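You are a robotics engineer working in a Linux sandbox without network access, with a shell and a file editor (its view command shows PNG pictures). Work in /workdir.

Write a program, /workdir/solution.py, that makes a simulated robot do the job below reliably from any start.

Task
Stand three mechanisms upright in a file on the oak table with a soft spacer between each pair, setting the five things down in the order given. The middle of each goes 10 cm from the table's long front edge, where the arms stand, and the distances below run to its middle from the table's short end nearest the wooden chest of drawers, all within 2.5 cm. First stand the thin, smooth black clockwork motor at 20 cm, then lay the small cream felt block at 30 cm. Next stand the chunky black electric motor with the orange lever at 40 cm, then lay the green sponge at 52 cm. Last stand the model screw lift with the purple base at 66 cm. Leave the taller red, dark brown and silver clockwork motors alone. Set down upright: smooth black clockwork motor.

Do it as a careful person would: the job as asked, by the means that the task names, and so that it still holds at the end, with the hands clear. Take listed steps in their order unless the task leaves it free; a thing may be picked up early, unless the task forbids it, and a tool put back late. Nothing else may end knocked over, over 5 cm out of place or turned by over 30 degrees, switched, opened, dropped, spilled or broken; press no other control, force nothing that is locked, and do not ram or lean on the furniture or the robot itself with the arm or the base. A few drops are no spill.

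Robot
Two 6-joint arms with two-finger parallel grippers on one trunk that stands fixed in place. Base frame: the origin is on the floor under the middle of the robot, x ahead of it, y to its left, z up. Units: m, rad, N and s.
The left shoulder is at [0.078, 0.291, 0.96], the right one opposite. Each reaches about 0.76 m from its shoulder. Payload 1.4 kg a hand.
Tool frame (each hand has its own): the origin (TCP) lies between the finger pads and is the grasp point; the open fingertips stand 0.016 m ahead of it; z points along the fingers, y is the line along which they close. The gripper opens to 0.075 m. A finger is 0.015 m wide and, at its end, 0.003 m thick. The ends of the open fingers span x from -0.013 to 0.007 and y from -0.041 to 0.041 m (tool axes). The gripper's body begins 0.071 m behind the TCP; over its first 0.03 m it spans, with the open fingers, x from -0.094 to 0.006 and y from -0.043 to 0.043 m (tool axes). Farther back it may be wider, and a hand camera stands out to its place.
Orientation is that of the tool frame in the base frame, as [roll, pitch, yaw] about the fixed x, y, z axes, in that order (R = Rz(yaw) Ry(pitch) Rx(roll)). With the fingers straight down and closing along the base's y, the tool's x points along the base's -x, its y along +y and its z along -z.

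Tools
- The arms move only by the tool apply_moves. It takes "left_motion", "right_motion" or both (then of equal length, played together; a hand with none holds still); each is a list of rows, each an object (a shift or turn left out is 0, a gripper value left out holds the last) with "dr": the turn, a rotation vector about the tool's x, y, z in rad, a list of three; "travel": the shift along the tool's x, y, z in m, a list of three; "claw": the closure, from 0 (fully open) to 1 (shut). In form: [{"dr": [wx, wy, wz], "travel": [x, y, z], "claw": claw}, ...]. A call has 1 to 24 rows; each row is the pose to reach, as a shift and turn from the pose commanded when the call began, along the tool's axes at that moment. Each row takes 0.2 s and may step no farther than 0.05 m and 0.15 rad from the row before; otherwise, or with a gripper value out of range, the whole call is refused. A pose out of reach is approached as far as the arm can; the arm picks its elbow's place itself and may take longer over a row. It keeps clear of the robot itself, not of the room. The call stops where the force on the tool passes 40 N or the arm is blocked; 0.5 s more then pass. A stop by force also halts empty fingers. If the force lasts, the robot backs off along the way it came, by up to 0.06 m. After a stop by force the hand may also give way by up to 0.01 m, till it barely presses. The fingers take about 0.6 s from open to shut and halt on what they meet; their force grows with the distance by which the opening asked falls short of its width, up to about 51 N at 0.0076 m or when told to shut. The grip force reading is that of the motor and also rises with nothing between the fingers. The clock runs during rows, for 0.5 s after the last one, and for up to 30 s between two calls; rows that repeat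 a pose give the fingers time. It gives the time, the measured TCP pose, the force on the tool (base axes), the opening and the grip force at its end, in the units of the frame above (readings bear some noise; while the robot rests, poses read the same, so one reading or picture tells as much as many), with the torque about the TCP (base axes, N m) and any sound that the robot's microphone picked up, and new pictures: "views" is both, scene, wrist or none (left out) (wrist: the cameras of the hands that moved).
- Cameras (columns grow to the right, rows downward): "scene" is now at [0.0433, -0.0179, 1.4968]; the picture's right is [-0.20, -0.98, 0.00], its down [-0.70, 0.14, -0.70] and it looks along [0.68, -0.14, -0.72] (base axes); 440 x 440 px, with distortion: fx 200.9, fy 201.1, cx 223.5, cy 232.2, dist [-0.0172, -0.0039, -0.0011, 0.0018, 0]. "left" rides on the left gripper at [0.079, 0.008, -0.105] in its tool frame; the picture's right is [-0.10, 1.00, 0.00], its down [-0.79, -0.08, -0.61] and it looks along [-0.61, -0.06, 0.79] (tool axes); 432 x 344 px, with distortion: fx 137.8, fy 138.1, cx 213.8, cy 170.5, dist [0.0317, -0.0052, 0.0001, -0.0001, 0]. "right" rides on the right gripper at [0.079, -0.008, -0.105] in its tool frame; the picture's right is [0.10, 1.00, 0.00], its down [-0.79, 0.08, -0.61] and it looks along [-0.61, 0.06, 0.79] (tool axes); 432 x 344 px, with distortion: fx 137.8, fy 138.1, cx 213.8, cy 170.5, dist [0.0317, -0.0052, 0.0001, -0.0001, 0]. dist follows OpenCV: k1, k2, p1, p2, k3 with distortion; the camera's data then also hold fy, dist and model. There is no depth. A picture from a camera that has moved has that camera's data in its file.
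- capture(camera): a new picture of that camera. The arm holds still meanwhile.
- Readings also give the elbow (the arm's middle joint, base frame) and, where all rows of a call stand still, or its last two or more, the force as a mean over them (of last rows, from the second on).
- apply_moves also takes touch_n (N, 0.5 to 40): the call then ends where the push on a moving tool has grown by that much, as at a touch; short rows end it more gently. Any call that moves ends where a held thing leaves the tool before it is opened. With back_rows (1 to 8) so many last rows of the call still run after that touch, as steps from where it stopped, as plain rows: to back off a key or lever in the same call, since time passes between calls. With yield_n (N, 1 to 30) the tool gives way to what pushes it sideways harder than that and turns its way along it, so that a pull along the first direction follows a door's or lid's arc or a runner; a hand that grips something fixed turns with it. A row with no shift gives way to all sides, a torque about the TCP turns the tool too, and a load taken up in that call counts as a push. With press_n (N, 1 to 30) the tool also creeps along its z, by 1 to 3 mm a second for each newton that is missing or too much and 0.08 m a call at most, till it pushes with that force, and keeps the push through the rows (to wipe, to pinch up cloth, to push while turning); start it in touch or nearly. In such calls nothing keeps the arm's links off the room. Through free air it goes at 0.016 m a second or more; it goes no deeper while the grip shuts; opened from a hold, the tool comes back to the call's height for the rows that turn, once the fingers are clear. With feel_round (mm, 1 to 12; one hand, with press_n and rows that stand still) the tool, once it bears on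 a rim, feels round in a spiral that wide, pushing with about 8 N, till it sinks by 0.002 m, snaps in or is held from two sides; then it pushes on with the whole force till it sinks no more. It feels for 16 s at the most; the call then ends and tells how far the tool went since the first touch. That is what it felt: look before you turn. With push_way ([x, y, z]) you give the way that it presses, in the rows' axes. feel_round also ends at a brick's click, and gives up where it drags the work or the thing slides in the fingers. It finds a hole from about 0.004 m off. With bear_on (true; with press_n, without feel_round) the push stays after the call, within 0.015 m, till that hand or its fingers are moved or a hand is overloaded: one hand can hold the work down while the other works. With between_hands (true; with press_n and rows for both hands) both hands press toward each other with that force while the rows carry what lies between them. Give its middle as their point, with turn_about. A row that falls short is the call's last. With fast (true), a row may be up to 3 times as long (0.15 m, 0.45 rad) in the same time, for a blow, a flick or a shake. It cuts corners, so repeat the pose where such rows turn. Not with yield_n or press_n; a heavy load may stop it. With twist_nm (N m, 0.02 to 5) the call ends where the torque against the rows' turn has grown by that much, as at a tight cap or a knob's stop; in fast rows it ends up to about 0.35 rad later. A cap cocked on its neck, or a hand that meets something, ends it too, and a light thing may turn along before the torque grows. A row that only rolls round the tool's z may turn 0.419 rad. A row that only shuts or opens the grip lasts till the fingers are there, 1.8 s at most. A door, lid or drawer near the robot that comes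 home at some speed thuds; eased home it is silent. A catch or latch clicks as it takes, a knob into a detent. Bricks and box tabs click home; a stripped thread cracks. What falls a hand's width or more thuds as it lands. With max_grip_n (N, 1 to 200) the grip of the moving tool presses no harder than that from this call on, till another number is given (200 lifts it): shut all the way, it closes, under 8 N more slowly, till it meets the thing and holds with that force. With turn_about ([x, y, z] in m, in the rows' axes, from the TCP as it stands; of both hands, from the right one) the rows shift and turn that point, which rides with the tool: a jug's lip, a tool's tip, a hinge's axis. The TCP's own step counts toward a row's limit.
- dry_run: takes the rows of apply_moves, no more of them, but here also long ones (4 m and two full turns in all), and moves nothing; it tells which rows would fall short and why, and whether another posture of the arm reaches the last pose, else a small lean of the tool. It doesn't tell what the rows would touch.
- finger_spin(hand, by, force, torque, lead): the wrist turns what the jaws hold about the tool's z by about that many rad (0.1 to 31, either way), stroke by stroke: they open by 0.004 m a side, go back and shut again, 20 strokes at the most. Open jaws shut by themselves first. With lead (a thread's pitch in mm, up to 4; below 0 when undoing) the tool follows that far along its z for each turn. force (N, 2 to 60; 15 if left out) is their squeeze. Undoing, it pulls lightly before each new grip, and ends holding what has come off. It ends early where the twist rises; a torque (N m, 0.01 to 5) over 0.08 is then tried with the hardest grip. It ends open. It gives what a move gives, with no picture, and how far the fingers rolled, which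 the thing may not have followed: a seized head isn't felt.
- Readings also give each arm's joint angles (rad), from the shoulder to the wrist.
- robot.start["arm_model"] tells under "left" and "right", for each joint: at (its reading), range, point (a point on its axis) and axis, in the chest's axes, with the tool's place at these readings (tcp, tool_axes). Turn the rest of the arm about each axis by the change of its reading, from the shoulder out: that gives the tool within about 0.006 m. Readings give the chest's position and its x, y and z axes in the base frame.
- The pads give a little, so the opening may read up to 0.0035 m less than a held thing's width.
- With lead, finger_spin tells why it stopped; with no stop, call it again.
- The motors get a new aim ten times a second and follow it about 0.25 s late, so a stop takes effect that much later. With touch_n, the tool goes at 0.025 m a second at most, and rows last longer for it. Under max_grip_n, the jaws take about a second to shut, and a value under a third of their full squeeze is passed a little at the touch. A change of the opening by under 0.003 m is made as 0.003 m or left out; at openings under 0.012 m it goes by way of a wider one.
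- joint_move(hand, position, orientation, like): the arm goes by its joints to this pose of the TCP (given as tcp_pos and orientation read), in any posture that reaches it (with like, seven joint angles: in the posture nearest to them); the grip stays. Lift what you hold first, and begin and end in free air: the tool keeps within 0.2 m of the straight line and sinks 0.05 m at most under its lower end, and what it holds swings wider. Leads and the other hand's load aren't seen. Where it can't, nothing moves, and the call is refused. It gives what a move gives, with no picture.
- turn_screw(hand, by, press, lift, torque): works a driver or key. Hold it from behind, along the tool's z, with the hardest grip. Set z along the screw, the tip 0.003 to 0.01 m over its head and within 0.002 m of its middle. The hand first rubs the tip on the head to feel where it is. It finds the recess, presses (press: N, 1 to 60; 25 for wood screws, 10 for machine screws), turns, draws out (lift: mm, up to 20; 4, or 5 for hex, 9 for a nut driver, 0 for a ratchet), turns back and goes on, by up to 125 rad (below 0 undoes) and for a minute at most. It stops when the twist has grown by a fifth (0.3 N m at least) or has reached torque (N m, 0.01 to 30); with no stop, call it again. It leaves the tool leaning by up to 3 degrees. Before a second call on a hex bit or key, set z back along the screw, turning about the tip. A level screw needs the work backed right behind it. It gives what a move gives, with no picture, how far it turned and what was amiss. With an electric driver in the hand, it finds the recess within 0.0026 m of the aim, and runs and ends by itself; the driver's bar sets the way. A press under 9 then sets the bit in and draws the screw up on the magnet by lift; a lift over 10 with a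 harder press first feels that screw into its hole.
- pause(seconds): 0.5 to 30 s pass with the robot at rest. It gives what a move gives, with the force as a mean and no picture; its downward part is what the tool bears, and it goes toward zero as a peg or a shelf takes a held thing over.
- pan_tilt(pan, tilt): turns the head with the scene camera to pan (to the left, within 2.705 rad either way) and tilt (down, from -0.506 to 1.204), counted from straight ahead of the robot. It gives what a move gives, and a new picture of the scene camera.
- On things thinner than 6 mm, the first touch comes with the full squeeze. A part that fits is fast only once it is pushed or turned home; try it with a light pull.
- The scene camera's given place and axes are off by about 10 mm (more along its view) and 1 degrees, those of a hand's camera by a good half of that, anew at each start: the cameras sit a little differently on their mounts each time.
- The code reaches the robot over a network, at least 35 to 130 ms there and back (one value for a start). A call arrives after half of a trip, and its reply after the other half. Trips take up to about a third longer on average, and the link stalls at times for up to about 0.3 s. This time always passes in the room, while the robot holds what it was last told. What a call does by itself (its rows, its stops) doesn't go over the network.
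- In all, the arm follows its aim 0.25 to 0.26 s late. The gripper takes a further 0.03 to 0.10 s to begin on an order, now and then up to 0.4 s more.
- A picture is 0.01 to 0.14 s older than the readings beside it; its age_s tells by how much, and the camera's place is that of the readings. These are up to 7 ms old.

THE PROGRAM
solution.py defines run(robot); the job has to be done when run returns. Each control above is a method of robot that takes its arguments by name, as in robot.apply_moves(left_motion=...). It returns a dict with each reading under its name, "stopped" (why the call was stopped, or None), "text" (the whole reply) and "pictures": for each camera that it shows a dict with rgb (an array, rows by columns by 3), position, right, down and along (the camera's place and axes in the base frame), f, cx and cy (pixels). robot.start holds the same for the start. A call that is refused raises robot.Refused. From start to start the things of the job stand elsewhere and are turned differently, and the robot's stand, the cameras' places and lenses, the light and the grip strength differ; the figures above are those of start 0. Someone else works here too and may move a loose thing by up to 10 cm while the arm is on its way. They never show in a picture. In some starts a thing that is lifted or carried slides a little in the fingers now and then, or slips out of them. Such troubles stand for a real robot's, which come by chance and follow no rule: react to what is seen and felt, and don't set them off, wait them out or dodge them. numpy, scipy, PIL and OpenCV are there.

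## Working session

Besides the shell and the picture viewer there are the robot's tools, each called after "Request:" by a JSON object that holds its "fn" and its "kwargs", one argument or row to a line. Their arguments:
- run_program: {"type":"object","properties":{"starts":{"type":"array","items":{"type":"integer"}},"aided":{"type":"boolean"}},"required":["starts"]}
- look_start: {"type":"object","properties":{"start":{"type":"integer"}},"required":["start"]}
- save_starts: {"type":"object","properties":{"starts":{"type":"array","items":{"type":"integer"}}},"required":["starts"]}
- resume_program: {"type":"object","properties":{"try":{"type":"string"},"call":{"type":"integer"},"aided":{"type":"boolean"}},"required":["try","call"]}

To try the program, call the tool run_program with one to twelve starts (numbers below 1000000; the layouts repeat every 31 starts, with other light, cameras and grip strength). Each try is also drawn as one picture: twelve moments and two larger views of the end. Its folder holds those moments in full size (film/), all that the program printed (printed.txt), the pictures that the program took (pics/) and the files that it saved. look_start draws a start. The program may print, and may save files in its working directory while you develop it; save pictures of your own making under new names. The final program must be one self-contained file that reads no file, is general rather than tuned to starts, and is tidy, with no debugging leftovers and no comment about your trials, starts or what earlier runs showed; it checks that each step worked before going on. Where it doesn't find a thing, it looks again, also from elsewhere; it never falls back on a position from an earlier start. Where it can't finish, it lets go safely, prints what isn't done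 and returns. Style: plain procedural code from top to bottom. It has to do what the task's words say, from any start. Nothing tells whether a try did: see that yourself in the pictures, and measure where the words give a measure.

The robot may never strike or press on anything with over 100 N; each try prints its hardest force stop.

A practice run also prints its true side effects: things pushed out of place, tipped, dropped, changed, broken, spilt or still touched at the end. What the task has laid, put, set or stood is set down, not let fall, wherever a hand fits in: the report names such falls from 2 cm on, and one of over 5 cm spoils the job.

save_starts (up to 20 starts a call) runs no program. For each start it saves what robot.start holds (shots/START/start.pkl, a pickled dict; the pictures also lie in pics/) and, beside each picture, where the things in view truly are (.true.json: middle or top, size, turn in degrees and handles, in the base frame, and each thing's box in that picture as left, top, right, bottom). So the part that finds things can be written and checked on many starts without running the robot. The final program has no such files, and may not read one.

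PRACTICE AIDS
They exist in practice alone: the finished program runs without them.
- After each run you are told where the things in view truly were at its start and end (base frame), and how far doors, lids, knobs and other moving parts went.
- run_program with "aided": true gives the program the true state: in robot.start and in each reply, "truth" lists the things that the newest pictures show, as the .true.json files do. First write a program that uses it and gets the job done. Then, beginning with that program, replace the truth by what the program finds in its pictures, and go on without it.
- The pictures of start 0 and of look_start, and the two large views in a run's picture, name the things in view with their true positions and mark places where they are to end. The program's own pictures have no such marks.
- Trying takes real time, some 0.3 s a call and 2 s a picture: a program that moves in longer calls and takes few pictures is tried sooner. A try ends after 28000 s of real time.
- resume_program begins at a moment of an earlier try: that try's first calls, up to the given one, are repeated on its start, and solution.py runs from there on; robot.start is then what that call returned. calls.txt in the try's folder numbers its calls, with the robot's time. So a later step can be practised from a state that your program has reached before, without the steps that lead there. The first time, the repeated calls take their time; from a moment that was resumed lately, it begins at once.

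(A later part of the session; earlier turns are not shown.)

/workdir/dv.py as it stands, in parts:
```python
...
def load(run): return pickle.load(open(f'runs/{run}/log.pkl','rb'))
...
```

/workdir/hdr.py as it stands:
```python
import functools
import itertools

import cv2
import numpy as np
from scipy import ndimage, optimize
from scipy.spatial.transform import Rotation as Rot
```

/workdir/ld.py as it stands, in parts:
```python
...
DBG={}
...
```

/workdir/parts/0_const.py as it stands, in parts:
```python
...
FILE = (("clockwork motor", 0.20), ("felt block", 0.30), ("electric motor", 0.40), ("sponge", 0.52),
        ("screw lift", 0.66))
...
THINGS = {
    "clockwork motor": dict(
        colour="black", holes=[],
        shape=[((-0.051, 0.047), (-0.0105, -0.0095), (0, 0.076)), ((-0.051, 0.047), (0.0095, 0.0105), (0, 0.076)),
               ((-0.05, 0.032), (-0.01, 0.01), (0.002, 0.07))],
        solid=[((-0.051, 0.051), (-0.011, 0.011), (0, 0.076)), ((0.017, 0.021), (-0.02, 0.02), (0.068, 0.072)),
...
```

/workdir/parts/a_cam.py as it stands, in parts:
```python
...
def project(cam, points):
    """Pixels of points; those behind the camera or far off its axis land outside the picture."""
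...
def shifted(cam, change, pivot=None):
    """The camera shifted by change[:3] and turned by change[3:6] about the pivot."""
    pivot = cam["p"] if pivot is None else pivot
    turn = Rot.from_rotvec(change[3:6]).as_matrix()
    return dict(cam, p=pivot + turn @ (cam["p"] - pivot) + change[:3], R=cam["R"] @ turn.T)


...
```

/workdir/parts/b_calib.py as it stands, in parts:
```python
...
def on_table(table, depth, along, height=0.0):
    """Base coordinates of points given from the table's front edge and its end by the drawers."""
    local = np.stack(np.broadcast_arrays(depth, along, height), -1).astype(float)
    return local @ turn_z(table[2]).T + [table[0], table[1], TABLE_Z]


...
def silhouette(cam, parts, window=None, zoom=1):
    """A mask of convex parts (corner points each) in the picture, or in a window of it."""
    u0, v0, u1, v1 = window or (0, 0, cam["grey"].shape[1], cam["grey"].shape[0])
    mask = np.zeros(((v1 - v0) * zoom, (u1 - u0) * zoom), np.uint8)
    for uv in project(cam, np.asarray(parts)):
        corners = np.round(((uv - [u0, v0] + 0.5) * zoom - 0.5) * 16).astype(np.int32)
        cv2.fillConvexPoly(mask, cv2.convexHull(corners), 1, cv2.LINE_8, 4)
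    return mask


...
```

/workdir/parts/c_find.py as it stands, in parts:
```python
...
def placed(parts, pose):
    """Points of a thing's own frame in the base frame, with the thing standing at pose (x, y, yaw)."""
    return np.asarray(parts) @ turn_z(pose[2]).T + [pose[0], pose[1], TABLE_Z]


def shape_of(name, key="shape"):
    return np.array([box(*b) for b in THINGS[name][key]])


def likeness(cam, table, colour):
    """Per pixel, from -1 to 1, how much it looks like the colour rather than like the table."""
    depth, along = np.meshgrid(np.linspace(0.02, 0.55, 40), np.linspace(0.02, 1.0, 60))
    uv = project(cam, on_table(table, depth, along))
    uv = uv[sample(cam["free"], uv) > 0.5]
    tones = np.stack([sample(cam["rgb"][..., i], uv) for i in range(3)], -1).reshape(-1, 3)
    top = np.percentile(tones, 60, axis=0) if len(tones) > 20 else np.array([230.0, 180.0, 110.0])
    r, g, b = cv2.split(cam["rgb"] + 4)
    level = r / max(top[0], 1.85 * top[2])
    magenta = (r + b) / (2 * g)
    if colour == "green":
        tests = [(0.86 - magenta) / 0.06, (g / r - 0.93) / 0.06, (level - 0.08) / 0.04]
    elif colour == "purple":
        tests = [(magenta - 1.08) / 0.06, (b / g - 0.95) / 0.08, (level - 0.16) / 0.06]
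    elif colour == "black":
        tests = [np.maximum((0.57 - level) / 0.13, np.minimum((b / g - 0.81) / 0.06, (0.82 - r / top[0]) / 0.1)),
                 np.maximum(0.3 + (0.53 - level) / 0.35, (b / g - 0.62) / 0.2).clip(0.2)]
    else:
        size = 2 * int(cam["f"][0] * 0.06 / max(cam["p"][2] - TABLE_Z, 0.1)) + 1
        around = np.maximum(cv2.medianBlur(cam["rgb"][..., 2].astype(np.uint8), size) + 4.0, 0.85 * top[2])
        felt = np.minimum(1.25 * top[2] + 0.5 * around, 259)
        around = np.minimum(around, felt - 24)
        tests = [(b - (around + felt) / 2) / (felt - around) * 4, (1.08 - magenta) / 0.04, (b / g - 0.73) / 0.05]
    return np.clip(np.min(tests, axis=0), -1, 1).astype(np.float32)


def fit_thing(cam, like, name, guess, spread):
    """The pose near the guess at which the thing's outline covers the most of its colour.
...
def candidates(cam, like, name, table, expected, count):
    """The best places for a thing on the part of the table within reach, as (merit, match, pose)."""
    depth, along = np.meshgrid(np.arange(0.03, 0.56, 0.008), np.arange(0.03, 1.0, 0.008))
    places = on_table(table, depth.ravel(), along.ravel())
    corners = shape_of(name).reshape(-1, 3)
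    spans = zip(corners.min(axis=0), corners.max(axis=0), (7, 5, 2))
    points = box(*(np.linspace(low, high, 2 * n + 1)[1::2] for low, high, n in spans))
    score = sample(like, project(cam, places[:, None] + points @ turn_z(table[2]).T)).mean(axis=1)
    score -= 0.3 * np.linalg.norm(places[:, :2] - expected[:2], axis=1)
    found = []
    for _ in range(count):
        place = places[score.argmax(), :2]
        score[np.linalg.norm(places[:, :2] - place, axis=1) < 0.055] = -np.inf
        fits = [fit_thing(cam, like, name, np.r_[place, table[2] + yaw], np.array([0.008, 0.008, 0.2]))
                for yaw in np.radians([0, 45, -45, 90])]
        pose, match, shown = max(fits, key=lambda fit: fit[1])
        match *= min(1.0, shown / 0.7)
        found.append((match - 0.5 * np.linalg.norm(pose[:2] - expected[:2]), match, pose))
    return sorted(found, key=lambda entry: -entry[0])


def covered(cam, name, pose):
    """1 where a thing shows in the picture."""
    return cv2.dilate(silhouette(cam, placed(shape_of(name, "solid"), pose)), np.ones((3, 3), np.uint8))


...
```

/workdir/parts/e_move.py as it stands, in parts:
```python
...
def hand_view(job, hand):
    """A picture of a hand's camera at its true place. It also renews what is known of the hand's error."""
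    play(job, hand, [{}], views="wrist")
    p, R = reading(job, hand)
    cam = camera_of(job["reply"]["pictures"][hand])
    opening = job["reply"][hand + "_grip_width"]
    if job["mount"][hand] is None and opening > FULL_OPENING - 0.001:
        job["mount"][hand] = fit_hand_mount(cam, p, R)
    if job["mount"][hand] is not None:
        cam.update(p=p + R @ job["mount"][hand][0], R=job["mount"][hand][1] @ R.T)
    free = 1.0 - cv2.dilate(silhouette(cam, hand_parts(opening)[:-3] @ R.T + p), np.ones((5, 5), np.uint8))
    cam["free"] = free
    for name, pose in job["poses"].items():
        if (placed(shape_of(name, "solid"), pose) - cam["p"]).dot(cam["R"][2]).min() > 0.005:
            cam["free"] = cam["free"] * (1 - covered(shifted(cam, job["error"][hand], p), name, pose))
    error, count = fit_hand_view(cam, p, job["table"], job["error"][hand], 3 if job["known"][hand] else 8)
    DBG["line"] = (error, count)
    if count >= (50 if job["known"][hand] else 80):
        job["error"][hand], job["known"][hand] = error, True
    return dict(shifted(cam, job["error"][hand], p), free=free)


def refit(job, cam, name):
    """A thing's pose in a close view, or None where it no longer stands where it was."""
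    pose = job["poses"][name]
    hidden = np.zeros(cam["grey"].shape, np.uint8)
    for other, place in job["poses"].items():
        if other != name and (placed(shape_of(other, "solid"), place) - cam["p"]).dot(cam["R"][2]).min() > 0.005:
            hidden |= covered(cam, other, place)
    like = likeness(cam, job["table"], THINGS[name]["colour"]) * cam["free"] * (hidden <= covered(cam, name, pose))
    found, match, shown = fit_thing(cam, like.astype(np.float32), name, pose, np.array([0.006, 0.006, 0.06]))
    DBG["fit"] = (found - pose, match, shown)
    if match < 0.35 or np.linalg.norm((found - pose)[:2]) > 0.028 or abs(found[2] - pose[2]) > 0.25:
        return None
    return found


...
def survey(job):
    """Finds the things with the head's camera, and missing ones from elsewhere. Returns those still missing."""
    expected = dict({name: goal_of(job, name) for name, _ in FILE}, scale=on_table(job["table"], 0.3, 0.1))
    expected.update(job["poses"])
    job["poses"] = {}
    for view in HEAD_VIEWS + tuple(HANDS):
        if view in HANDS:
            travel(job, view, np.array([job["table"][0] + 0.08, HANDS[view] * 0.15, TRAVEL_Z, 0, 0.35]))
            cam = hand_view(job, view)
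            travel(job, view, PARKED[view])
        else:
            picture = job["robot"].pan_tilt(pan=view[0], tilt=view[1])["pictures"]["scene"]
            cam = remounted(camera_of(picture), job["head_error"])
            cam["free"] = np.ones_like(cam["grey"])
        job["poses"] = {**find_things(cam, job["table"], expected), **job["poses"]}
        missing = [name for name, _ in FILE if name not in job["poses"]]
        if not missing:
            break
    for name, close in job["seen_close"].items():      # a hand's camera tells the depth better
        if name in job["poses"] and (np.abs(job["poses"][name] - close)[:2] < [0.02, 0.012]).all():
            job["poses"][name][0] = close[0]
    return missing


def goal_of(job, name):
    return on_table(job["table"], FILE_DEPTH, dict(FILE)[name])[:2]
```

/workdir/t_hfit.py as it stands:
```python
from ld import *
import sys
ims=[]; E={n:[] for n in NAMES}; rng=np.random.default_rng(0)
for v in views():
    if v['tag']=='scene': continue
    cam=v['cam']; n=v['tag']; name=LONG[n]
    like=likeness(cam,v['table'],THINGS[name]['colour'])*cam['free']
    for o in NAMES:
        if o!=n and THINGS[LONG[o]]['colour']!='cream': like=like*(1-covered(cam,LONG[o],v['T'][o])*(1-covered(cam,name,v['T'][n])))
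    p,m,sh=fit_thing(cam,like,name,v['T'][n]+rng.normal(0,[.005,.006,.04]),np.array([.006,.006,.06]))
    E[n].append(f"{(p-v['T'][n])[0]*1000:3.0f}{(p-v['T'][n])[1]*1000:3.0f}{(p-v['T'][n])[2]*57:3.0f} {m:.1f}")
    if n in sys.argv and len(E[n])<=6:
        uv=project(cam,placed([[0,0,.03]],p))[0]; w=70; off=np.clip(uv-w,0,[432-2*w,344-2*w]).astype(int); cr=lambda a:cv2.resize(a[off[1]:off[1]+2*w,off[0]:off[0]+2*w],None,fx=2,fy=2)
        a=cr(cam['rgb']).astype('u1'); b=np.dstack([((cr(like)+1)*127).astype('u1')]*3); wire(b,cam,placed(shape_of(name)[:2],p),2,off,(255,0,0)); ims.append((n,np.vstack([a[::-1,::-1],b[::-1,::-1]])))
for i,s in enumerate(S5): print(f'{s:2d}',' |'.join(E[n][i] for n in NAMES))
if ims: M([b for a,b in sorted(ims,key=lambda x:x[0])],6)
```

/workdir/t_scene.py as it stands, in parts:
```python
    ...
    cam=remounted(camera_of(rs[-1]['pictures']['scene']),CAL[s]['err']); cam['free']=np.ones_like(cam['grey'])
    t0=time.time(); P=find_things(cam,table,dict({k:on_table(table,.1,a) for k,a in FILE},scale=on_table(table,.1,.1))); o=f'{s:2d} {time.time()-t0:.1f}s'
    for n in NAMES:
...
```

View /workdir/v/a.png

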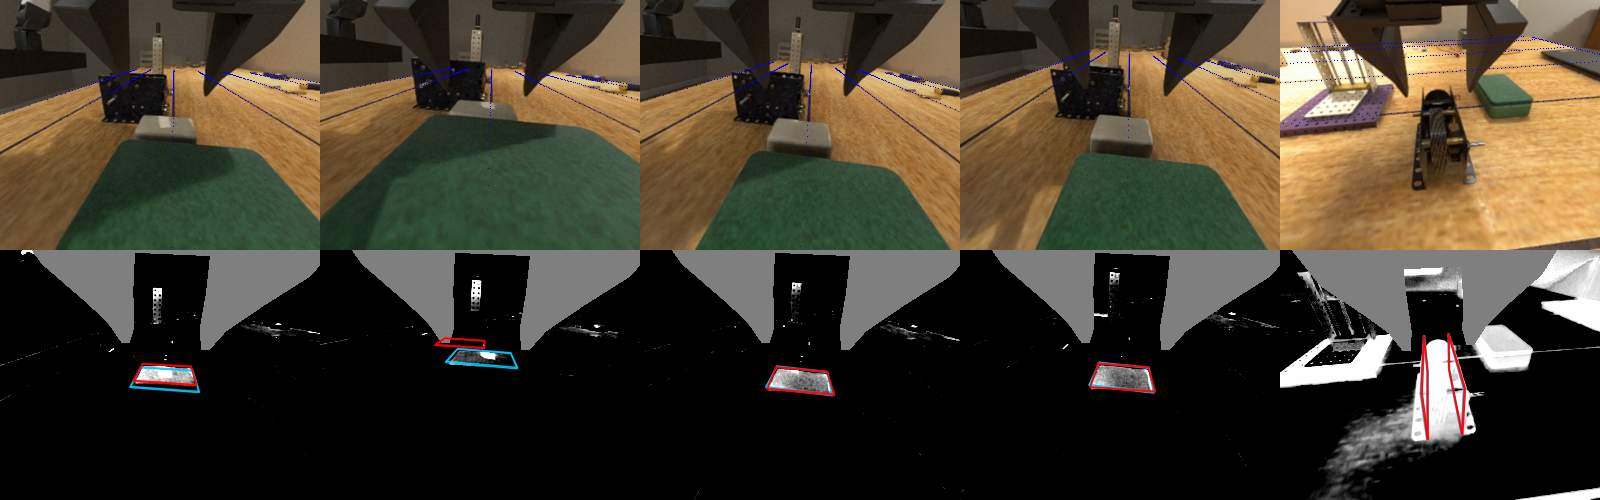

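```bash
cd /workdir; python - <<'E'
s=open('parts/c_find.py').read()
s=s.replace('''        tests = [(b - (around + felt) / 2) / (felt - around) * 4, (1.08 - magenta) / 0.04, (b / g - 0.73) / 0.05]
''','''        lit = np.minimum((b - (around + felt) / 2) / (felt - around) * 4, (b / g - 0.73) / 0.05)
        shaded = np.min([(b / r - top[2] / top[0] - 0.19) / 0.07, (level - 0.25) / 0.06, (1 - r / top[0]) / 0.05], axis=0)
        tests = [np.maximum(lit, shaded), (0.1 - np.abs(magenta - 0.97)) / 0.04]
''')
s=s.replace('''        match *= min(1.0, shown / 0.7)
''','''        pose[2] = (pose[2] - expected[2] + np.pi / 2) % np.pi - np.pi / 2 + expected[2] if name != "screw lift" else pose[2]
        if name.endswith("motor"):     # its ends look alike from afar: it is taken to face the way it did
            pose, match, shown = fit_thing(cam, like, name, pose, np.array([0.008, 0.004, 0.05]))
        match *= min(1.0, shown / 0.7)
''')
open('parts/c_find.py','w').write(s)
s=open('parts/e_move.py').read()
s=s.replace('''    expected = dict({name: goal_of(job, name) for name, _ in FILE}, scale=on_table(job["table"], 0.3, 0.1))
''','''    expected = {name: np.r_[goal_of(job, name), job["table"][2]] for name, _ in FILE}
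    expected["scale"] = job["table"]
''')
a=s.index("    hidden = np.zeros"); b=s.index("    found, match, shown = fit_thing")
s=s[:a]+'''    like = likeness(cam, job["table"], THINGS[name]["colour"]) * cam["free"]
    own = covered(cam, name, pose)
    for other, place in job["poses"].items():
        nearer = np.linalg.norm(place[:2] - cam["p"][:2]) < np.linalg.norm(pose[:2] - cam["p"][:2])
        if other != name:
            like[covered(cam, other, place) > (0 if nearer else own)] = 0
'''+s[b:]
s=s.replace('''        if (placed(shape_of(name, "solid"), pose) - cam["p"]).dot(cam["R"][2]).min() > 0.005:
            cam["free"] = cam["free"] * (1 - covered(shifted(cam, job["error"][hand], p), name, pose))
''','''        cam["free"] = cam["free"] * (1 - covered(shifted(cam, job["error"][hand], p), name, pose))
''')
open('parts/e_move.py','w').write(s)
s=open('parts/b_calib.py').read()
s=s.replace('''    for uv in project(cam, np.asarray(parts)):
        corners''','''    parts = np.asarray(parts)
    for uv, ahead in zip(project(cam, parts), (parts - cam["p"]) @ cam["R"][2] > 0):
        corners''').replace('''        cv2.fillConvexPoly(mask, cv2.convexHull(corners), 1, cv2.LINE_8, 4)''','''        if ahead.any():
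            cv2.fillConvexPoly(mask, cv2.convexHull(corners), 1, cv2.LINE_8, 4)''')
open('parts/b_calib.py','w').write(s)
s=open('t_scene.py').read()
s=s.replace("dict({k:on_table(table,.1,a) for k,a in FILE},scale=on_table(table,.1,.1))","dict({k:on_table(table,.1,a)*[1,1,0] for k,a in FILE},scale=table)")
open('t_scene.py','w').write(s)
E
cat > t_refit.py <<'E'
from ld import *
import sys
for d in sys.argv[2:]:
  for r in sorted(glob.glob(f'runs/{d}*')):
    o=[]
    for i,v in enumerate(load(r[5:])):
        if sys.argv[1] not in v.get('name',''): continue
        cam=dict(v['cam']); cam['rgb']=cam['rgb'].astype('f4'); cam['grey']=cam['rgb'].mean(2); cam['free']=cam['free'].astype('f4')
        refit(dict(poses=v['poses'],table=v['table']),cam,v['name']); e,m,s=DBG['fit']; o.append(f'{i}:{e[0]*1000:.0f},{e[1]*1000:.0f},{e[2]*57:.0f} {m:.2f}'+(f'/{s:.1f}' if s<.95 else ''))
    print(r[5:],' | '.join(o))
E
python t_refit.py felt 007 008; python t_scene.py | tail -5; python t_hfit.py | cut -c18-32 | paste - - - - - -
```

```text
007_start4 6:-1,-2,1 0.86 | 7:-3,-0,1 0.75 | 8:-8,1,5 0.77/0.9 | 9:2,-8,0 0.89 | 10:-0,-3,0 0.85 | 11:-0,-2,-0 0.43 | 12:-1,1,2 0.85 | 13:-2,-0,-0 0.82 | 14:-8,-0,6 0.75/0.9 | 15:1,3,-1 0.87 | 16:-0,0,0 0.85 | 17:1,-6,-2 0.45 | 18:-0,-1,2 0.88 | 19:-4,-1,2 0.72 | 20:-8,-0,5 0.74/0.9 | 21:0,-1,2 0.92 | 22:-3,-1,1 0.75 | 23:-8,0,7 0.76/0.9
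008_start4 5:1,-7,-3 0.92 | 6:-0,-2,1 0.84 | 7:6,1,-0 0.95
008_start6 5:-0,3,3 0.85 | 6:-1,-5,-1 0.78/0.8 | 7:0,-6,1 0.85 | 8:0,-6,1 0.86 | 9:-1,-5,1 0.85 | 10:-0,-6,2 0.86 | 11:-0,-5,0 0.85
clock [ 1.4282 -0.1251 -0.4976] [2.3731 0.4054 0.4633]
felt [0.6407 0.0323 1.0047] [1.2173 1.0476 1.7476]
motor [0.4777 0.956  0.2843] [1.9101 0.6082 0.6001]
sponge [1.609  0.0474 0.3726] [1.8162 0.8318 0.8749]
lift [-0.4241  1.1916 -0.3724] [0.808  0.6357 0.5323]
|  1 -4 -0 0.8 	|  1  0  1 0.9 	|  1 -4  0 0.8 	|  1 -3  1 0.8 	| -0-10  1 0.9 	|  1  2 -0 0.8 
| -0  3 -2 0.8 	|  1 -3  0 0.9 	|  0 -7  0 0.9 	|  0  6 -0 0.8 	|  2 -3  1 0.8 	|  2 -4  1 0.8 
```

```bash
cd /workdir && ls && wc -l parts/*.py hdr.py
```

```text
build.py
c4.pkl
cal5.pkl
cal5_old.pkl
devtail.py
dv.py
hdr.py
kin.py
ld.py
mkcams.py
mont.py
mv.py
parts
pics
rep.py
runs
shots
solution.py
start0
sv.py
t_ba.py
t_ba0.py
t_dbg.py
t_fing.py
t_hand.py
t_hfit.py
t_mod.py
t_plan.py
t_refit.py
t_scene.py
t_side.py
tab.py
v
views.pkl
   73 parts/0_const.py
   96 parts/a_cam.py
  159 parts/b_calib.py
  125 parts/c_find.py
  226 parts/d_plan.py
  148 parts/e_move.py
  132 parts/f_job.py
    7 hdr.py
  966 total
```

```bash
cd /workdir && cat hdr.py parts/0_const.py parts/a_cam.py parts/b_calib.py
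```

```text
import functools
import itertools

import cv2
import numpy as np
from scipy import ndimage, optimize
from scipy.spatial.transform import Rotation as Rot

TABLE_Z, TABLE_DEPTH = 0.76, 0.838
PLANK_GAPS = (0.10, 0.26, 0.42, 0.58, 0.742)      # from the table's front edge
STAND_PLATE = (-0.0785, 0.1609, 0.4283, 0.8657)   # back, front, half width, height

# The gripper in the tool's frame. Finger sections: z, span in x, thickness.
FINGER_SECTIONS = ((0.016, (-0.013, 0.007), 0.0035), (-0.015, (-0.031, 0.008), 0.008),
                   (-0.04, (-0.058, 0.007), 0.021), (-0.06, (-0.092, 0.006), 0.033), (-0.088, (-0.092, 0.006), 0.033))
GRIPPER_BODY = (((-0.094, 0.006), (-0.045, 0.045), (-0.101, -0.068)), ((-0.08, -0.008), (-0.036, 0.036), (-0.22, -0.101)))
CAMERA_STALK = ((-0.008, 0.08), (-0.014, 0.014), (-0.119, -0.107))
CAMERA_HEAD = ((0.085, 0.0, -0.113), (0.012, 0.02, 0.012), -0.66)     # middle, half sizes, turn about y

PAD = np.array([-0.004, 0.0, 0.004])              # the middle of the pads' contact

# What is to be set down, in order, with its distance from the table's end.
FILE = (("clockwork motor", 0.20), ("felt block", 0.30), ("electric motor", 0.40), ("sponge", 0.52),
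        ("screw lift", 0.66))
FILE_DEPTH, TOLERANCE = 0.10, 0.025

# Each thing as boxes (spans in x, y, z) about its middle on the table: shape is what has its colour,
# holes is what hides part of that, solid is what the hand has to keep clear of.
# Grips are (x, y, turn of the hand in degrees, width), best first; tips is the fingertips' height.
THINGS = {
    "clockwork motor": dict(
        colour="black", holes=[],
        shape=[((-0.051, 0.047), (-0.0105, -0.0095), (0, 0.076)), ((-0.051, 0.047), (0.0095, 0.0105), (0, 0.076)),
               ((-0.05, 0.032), (-0.01, 0.01), (0.002, 0.07))],
        solid=[((-0.051, 0.051), (-0.011, 0.011), (0, 0.076)), ((0.017, 0.021), (-0.02, 0.02), (0.068, 0.072)),
               ((0.047, 0.062), (-0.012, 0.0), (0.01, 0.046))],
        grips=[(-0.012, 0, 0, 0.021), (-0.02, 0, 0, 0.021), (-0.012, 0, 180, 0.021)],
        tips=0.044, tilts=range(0, 51, 5), squeeze=200),
    "felt block": dict(
        colour="cream", holes=[],
        shape=[((-0.03, 0.03), (-0.02, 0.02), (0.021, 0.022))],
        solid=[((-0.03, 0.03), (-0.02, 0.02), (0, 0.022))],
        grips=[(x, 0, turn, 0.04) for x in (0, -0.012, 0.012) for turn in (0, 180)]
        + [(0, 0, turn, 0.06) for turn in (90, -90)],
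        tips=0.005, tilts=range(0, 51, 5), squeeze=25),
    "electric motor": dict(
        colour="black", holes=[],
        shape=[((-0.05, 0.041), (-0.0175, -0.0165), (0, 0.064)), ((-0.05, 0.041), (0.0165, 0.0175), (0, 0.064)),
               ((-0.044, 0.043), (-0.017, 0.017), (0.008, 0.056)), ((-0.05, 0.041), (-0.031, 0.031), (0, 0.002))],
        solid=[((-0.047, 0.056), (-0.018, 0.018), (0, 0.064)), ((-0.047, 0.043), (-0.033, 0.033), (0, 0.003)),
               ((-0.03, -0.026), (-0.045, 0.027), (0.03, 0.034)), ((0.038, 0.052), (-0.036, 0), (0.034, 0.046))],
        grips=[(-0.008, 0, 0, 0.035), (-0.008, 0, 180, 0.035)],
        tips=0.04, tilts=range(0, 51, 5), squeeze=200),
    "sponge": dict(
        colour="green", holes=[],
        shape=[((-0.043, 0.047), (-0.03, 0.03), (0.004, 0.032))],
        solid=[((-0.045, 0.045), (-0.03, 0.03), (0, 0.032))],
        grips=[(x, 0, turn + skew, 0.06) for skew in (0, 12, -12) for x in (0, -0.012, 0.012, -0.025, 0.025)
               for turn in (0, 180)],
        tips=0.01, tilts=range(0, 56, 5), squeeze=12),
    "screw lift": dict(
        colour="purple", shape=[((-0.057, 0.057), (-0.07, 0.07), (0.012, 0.013))],
        holes=[((-0.04, 0.027), (-0.032, 0.032), (0.018, 0.021)), ((0.027, 0.047), (-0.032, 0.032), (0.013, 0.03)),
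               ((0.0245, 0.0495), (-0.039, -0.038), (0.013, 0.141)), ((0.0245, 0.0495), (0.038, 0.039), (0.013, 0.141))],
        solid=[((-0.057, 0.057), (-0.07, 0.07), (0, 0.013)), ((-0.04, 0.047), (-0.032, 0.032), (0.013, 0.022)),
               ((0.0245, 0.0495), (-0.039, 0.039), (0.013, 0.032)), ((0.0245, 0.0495), (-0.039, 0.039), (0.137, 0.141)),
               ((0.0245, 0.0495), (-0.039, -0.02), (0.013, 0.141)), ((0.0245, 0.0495), (0.02, 0.039), (0.013, 0.141)),
               ((0.035, 0.039), (-0.002, 0.002), (0.013, 0.141)), ((0.031, 0.043), (-0.035, 0.005), (0.141, 0.178))],
        grips=[(0.038, y, 0, 0.019) for y in (0.0295, -0.0295)],      # an upright together with its guide rod
        tips=0.055, tilts=(68, 64, 60), squeeze=200),
    "scale": dict(
        colour="black", holes=[],
        shape=[((-0.105, 0.105), (-0.08, 0.08), (0, 0.019))],
        solid=[((-0.105, 0.105), (-0.08, 0.08), (0, 0.021))]),
}
HANDS = {"left": 1, "right": -1}
SHOULDER = (0.078, 0.291)
TRAVEL_Z, FULL_OPENING = 1.01, 0.075
PARKED = {"left": np.array([0.2, 0.62, TRAVEL_Z, 0.52, 0.2]), "right": np.array([0.15, -0.6, TRAVEL_Z, -0.52, 0.2])}
HEAD_VIEWS = ((0.0, 1.0), (0.35, 1.1), (-0.35, 0.9))
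# ---------------------------------------------------------------- cameras

def camera_of(picture):
    """A picture of the robot's reply, with its axes as the rows of R."""
    rgb = np.asarray(picture["rgb"], np.float32)
    return dict(rgb=rgb, grey=rgb.mean(axis=2), p=np.array(picture["position"], float),
                R=Rot.from_matrix([picture["right"], picture["down"], picture["along"]]).as_matrix(),
                f=np.array([picture["f"], picture.get("fy", picture["f"])]),
                c=np.array([picture["cx"], picture["cy"]]), dist=picture.get("dist", np.zeros(5)))


def project(cam, points):
    """Pixels of points; those behind the camera or far off its axis land outside the picture."""
    v = (points - cam["p"]) @ cam["R"].T
    xy = v[..., :2] / np.maximum(v[..., 2:], 1e-3)
    x, y = xy[..., 0], xy[..., 1]
    k1, k2, p1, p2 = cam["dist"][:4]
    r = np.minimum(x * x + y * y, 4.0)
    gain = 1 + k1 * r + k2 * r * r
    skew = np.clip(np.stack([2 * p1 * x * y + p2 * (r + 2 * x * x),
                             p1 * (r + 2 * y * y) + 2 * p2 * x * y], -1), -0.1, 0.1)
    return np.clip((xy * gain[..., None] + skew) * cam["f"] + cam["c"], -3000, 3000)


def shifted(cam, change, pivot=None):
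    """The camera shifted by change[:3] and turned by change[3:6] about the pivot."""
    pivot = cam["p"] if pivot is None else pivot
    turn = Rot.from_rotvec(change[3:6]).as_matrix()
    return dict(cam, p=pivot + turn @ (cam["p"] - pivot) + change[:3], R=cam["R"] @ turn.T)


def sample(image, pixels, outside=0.0):
    uv = pixels.reshape(-1, 2)
    values = ndimage.map_coordinates(image, [uv[:, 1], uv[:, 0]], order=1, cval=outside)
    return values.reshape(pixels.shape[:-1])


def segment(a, b, side, kind, count):
    """Marks along a straight edge: rows of point, direction, darker side and kind (0 step, 1 dark line)."""
    a, b = np.array(a, float), np.array(b, float)
    points = a + np.linspace(0, 1, count)[:, None] * (b - a)
    return np.c_[points, np.tile(np.r_[(b - a) / np.linalg.norm(b - a), side, kind], (count, 1))]


def find_marks(cam, marks, reach):
    """Searches across each mark for its edge. Returns pixels, normals and whether it showed."""
    uv = project(cam, marks[:, :3])
    along = project(cam, marks[:, :3] + 0.002 * marks[:, 3:6]) - uv
    along /= np.linalg.norm(along, axis=1, keepdims=True) + 1e-9
    normal = np.c_[-along[:, 1], along[:, 0]]
    aside = project(cam, marks[:, :3] + 0.002 * marks[:, 6:9]) - uv
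    normal *= np.where((aside * normal).sum(1) < 0, -1, 1)[:, None]
    steps = np.arange(-reach, reach + 0.1, 0.5)
    padded = np.arange(-reach - 7, reach + 7.1, 0.5)
    grid = (uv[:, None, None] + padded[None, :, None, None] * normal[:, None, None]
            + np.arange(-2, 3)[None, None, :, None] * along[:, None, None])
    profile = sample(cam["grey"], grid, np.nan).mean(axis=2)
    sharp, soft = (ndimage.gaussian_filter1d(profile, s, axis=1, truncate=3) for s in (1.5, 4))

    def at(curve, lag):
        return curve[:, 14 + lag:14 + lag + len(steps)]

    thin = (np.minimum(at(sharp, -7), at(sharp, 7)) + (at(sharp, -7) + at(sharp, 7)) / 2) / 2 - at(sharp, 0)
    thick = np.minimum(at(sharp, -13), at(sharp, 13)) - at(soft, 0)
    step = at(sharp, -2) - at(sharp, 2)
    response = np.where(marks[:, 9:] > 0, np.maximum(thin, 0) + np.maximum(thick, 0), step)
    response /= np.maximum(at(sharp, -13), at(sharp, 13)).mean(axis=1, keepdims=True) + 10
    usable = np.isfinite(response).all(axis=1)
    response = np.nan_to_num(response)
    best = np.clip(response.argmax(axis=1), 1, response.shape[1] - 2)
    low, peak, high = (response[np.arange(len(best)), best + i] for i in (-1, 0, 1))
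    offset = steps[best] + 0.25 * (high - low) / np.maximum(2 * peak - low - high, 1e-6)
    seen = usable & (peak > 0.06) & (peak >= np.maximum(low, high))
    return uv + offset[:, None] * normal, normal, seen


def fit_marks(model, spread, guess, reaches):
    """Fits values, spread about zero, so that the marks of model(values) lie on their edges.

    model returns a list of (camera, marks). Returns the values and which marks then agree."""
    values = np.array(guess, float)
    for reach in reaches:
        found = [find_marks(cam, marks, reach) for cam, marks in model(values)]
        pixels, normals, seen = (np.concatenate(part) for part in zip(*found))

        def misses(v):
            uv = np.concatenate([project(cam, marks[:, :3]) for cam, marks in model(v)])
            return ((uv - pixels) * normals).sum(axis=1)

        for _ in range(6):
            miss = misses(values)
            slope = np.array([misses(values + 0.01 * e) - miss for e in np.diag(spread)]).T / 0.01
            weight = seen / (1 + (miss / max(0.6, reach / 4)) ** 2) ** 2
            values -= spread * np.linalg.solve(slope.T @ (slope * weight[:, None]) + np.eye(len(spread)),
                                               slope.T @ (weight * miss) + values / spread)
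    return values, seen & (np.abs(misses(values)) < 1.2)
# ---------------------------------------------------------------- the table and the cameras' true places

def turn_z(angle):
    return Rot.from_euler("z", angle).as_matrix()


def on_table(table, depth, along, height=0.0):
    """Base coordinates of points given from the table's front edge and its end by the drawers."""
    local = np.stack(np.broadcast_arrays(depth, along, height), -1).astype(float)
    return local @ turn_z(table[2]).T + [table[0], table[1], TABLE_Z]


def table_marks(table, count):
    """The gaps between the planks and the rim of the table top."""
    back, left = turn_z(table[2]).T[:2]
    marks = [segment(on_table(table, d, 0.03), on_table(table, d, 1.2), back, 1, count) for d in PLANK_GAPS]
    for depth, side in ((0.0, -back), (TABLE_DEPTH, back)):
        marks.append(segment(on_table(table, depth, 0.03), on_table(table, depth, 1.2), side, 0, count))
    marks.append(segment(on_table(table, 0.02, 0), on_table(table, 0.8, 0), -left, 0, count))
    return np.vstack(marks)


def stand_marks():
    """The rim of the dark plate on which the robot's arms stand."""
    back, front, half, z = STAND_PLATE
    marks = [segment([front, -0.3, z], [front, 0.3, z], [-1, 0, 0], 0, 30)]
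    for s in (-1, 1):
        marks.append(segment([back, s * 0.38, z], [back, s * 0.08, z], [1, 0, 0], 0, 12))
        marks.append(segment([back + 0.01, s * half, z], [back + 0.11, s * half, z], [0, -s, 0], 0, 10))
    return np.vstack(marks)


def remounted(cam, error):
    """The camera with an error of its mount (in its own axes) taken into account."""
    return shifted(cam, np.r_[error[:3] @ cam["R"], error[3:6] @ cam["R"]])


def rough_table(cam):
    """The table's corner and turn, from a view rectified onto the height of its top."""
    step = 0.004
    xs, ys = np.arange(0.1, 1.2, step), np.arange(-0.9, 0.6, step)
    best = (-np.inf, None)
    for yaw in np.radians(np.arange(-9, 9.1, 1.5)):
        top = sample(cam["grey"], project(cam, on_table((0, 0, yaw), xs[:, None], ys[None, :])), np.nan)
        rows = np.nan_to_num(top[:, np.abs(ys - 0.1) < 0.3])
        across = ndimage.gaussian_filter1d(rows.mean(axis=1), 0.8)
        gap = np.minimum(np.roll(across, 4), np.roll(across, -4)) - across
        rise = np.roll(across, -4) - np.roll(across, 4)
        fronts = np.arange(15, 115)
        score = 0.5 * rise[fronts] + sum(gap[fronts + round(d / step)] for d in PLANK_GAPS[:3])
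        front = fronts[score.argmax()]
        if score.max() > best[0]:
            strip = top[front + 5:front + 150]
            end = np.median(np.nan_to_num(strip[:, 6:] - strip[:, :-6]), axis=0).argmax() + 3
            best = (score.max(), np.r_[on_table((0, 0, yaw), xs[front], ys[end])[:2], yaw])
    return best[1]


def fit_table(cams):
    """The head camera's mount error and the table's place, or None where the edges don't agree."""
    spread = np.array([0.01, 0.01, 0.025, 0.017, 0.017, 0.017])
    stand = stand_marks()
    error, _ = fit_marks(lambda v: [(remounted(c, v), stand) for c in cams], spread, np.zeros(6), (16, 8, 4))
    rough = rough_table(remounted(cams[0], error))

    def model(v):
        marks = np.vstack([stand, table_marks(rough + v[6:], 50)])
        return [(remounted(c, v), marks) for c in cams]

    values, agree = fit_marks(model, np.r_[spread, 0.03, 0.03, 0.02], np.r_[error, 0, 0, 0], (6, 3, 2))
    agree = agree.reshape(len(cams), -1).any(axis=0)
    lines = agree[len(stand):].reshape(-1, 50).mean(axis=1)
    if agree[:len(stand)].mean() < 0.5 or min(lines[0], lines[1], lines[-1]) < 0.4:
        return None
    return values[:6], rough + values[6:]


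def fit_hand_mount(cam, p, R):
    """A hand camera's place in the tool's frame, set right by the outline of the open fingers."""
    marks = []
    for s in (-1, 1):
        marks.append(segment([-0.012, s * 0.0375, 0.0065], [-0.0385, s * 0.0375, -0.0335], [0, s, 0], 0, 12))
        marks.append(segment([0.008, s * 0.0402, 0.0075], [0.008, s * 0.0446, -0.0155], [0, -s, 0], 0, 10))
    marks = np.vstack(marks)
    local = dict(cam, p=(cam["p"] - p) @ R, R=cam["R"] @ R)
    spread = np.array([0.005, 0.005, 0.008, 0.005, 0.005, 0.005])
    error, agree = fit_marks(lambda v: [(remounted(local, v), marks)], spread, np.zeros(6), (14, 7, 3, 2))
    local = remounted(local, error)
    return (local["p"], local["R"]) if agree.mean() > 0.8 else None


def silhouette(cam, parts, window=None, zoom=1):
    """A mask of convex parts (corner points each) in the picture, or in a window of it."""
    u0, v0, u1, v1 = window or (0, 0, cam["grey"].shape[1], cam["grey"].shape[0])
    mask = np.zeros(((v1 - v0) * zoom, (u1 - u0) * zoom), np.uint8)
    parts = np.asarray(parts)
    for uv, ahead in zip(project(cam, parts), (parts - cam["p"]) @ cam["R"][2] > 0):
        corners = np.round(((uv - [u0, v0] + 0.5) * zoom - 0.5) * 16).astype(np.int32)
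        if ahead.any():
            cv2.fillConvexPoly(mask, cv2.convexHull(corners), 1, cv2.LINE_8, 4)
    return mask


def box(x, y, z):
    return np.array([[a, b, c] for a in x for b in y for c in z], float)


def hand_parts(opening):
    """Convex parts of the gripper in the tool's frame; the last two are its camera."""
    parts = []
    for s in (-1, 1):
        levels = [box(x, (s * opening / 2, s * (opening / 2 + thick)), (z,)) for z, x, thick in FINGER_SECTIONS]
        parts += [np.vstack(pair) for pair in zip(levels, levels[1:])]
    middle, half, turn = CAMERA_HEAD
    head = Rot.from_euler("y", turn).apply(box(*((-h, h) for h in half))) + middle
    return np.array(parts + [box(*b) for b in GRIPPER_BODY] + [box(*CAMERA_STALK), head])


def fit_hand_view(cam, tcp, table, guess, span):
    """How the hand truly lies off its reading (shift, and turn about the TCP), from the table's lines.

    Turns of up to span about the guess are searched. Also returns how many marks agree."""
    first = shifted(cam, guess, tcp)
    marks = table_marks(table, 240)
    uv = project(first, marks[:, :3])
    run = np.r_[0, np.cumsum(np.linalg.norm(np.diff(uv, axis=0), axis=1))]
    marks = marks[(np.diff(run // 6, prepend=-1) > 0) & (sample(cam["free"], uv) > 0.5)]
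    if len(marks) < 30:
        return guess, 0
    grey = cam["grey"]
    closed = cv2.morphologyEx(grey, cv2.MORPH_CLOSE, np.ones((13, 13), np.uint8))
    ridge = np.clip((closed - grey) / (closed + 10) - 0.08, 0, 0.2) * cv2.erode(wood(cam, closed), np.ones((5, 5)))
    rim = np.hypot(*np.gradient(cv2.GaussianBlur(grey, (0, 0), 1.2))) / (closed + 10)
    near = np.linalg.norm(marks[:, :3] - cam["p"], axis=1) < 0.22
    maps = ((marks[:, 9] == 0, cv2.GaussianBlur(np.minimum(rim, 0.06), (0, 0), 1.5) * 2),
            ((marks[:, 9] > 0) & ~near, cv2.GaussianBlur(ridge, (0, 0), 1.5) * 1.5),
            ((marks[:, 9] > 0) & near, cv2.GaussianBlur(ridge, (0, 0), 4)))
    angles = np.radians(np.arange(-span, span + 0.1))
    turns = np.stack(np.meshgrid(angles, angles, angles, indexing="ij"), -1).reshape(-1, 3)
    matrices = Rot.from_rotvec(guess[3:] + turns).as_matrix()
    score = sum(sample(image * cam["free"], project(cam, (marks[use, :3] - tcp - guess[:3]) @ matrices + tcp)).sum(1)
                for use, image in maps if use.any())
    spread = np.r_[[0.004] * 3, [np.radians(span) / 3] * 3]
    best = (-np.inf, guess, 0)
    for _ in range(4):
        turn = turns[score.argmax()]
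        score[np.linalg.norm(turns - turn, axis=1) < np.radians(2.2)] = -1
        values, agree = fit_marks(lambda v: [(shifted(cam, guess + v, tcp), marks)], spread,
                                  np.r_[0, 0, 0, turn], (6, 3, 2))
        merit = agree.sum() - ((values / spread) ** 2).sum()
        if merit > best[0]:
            best = (merit, guess + values, int(agree.sum()))
    return best[1:]


def wood(cam, closed):
    """1 where the surroundings are as bright and warm as the table top."""
    blurred = cv2.blur(cam["rgb"], (9, 9))
    return ((closed > 80) & (blurred[..., 0] > 1.05 * blurred[..., 2])).astype(np.float32)
```

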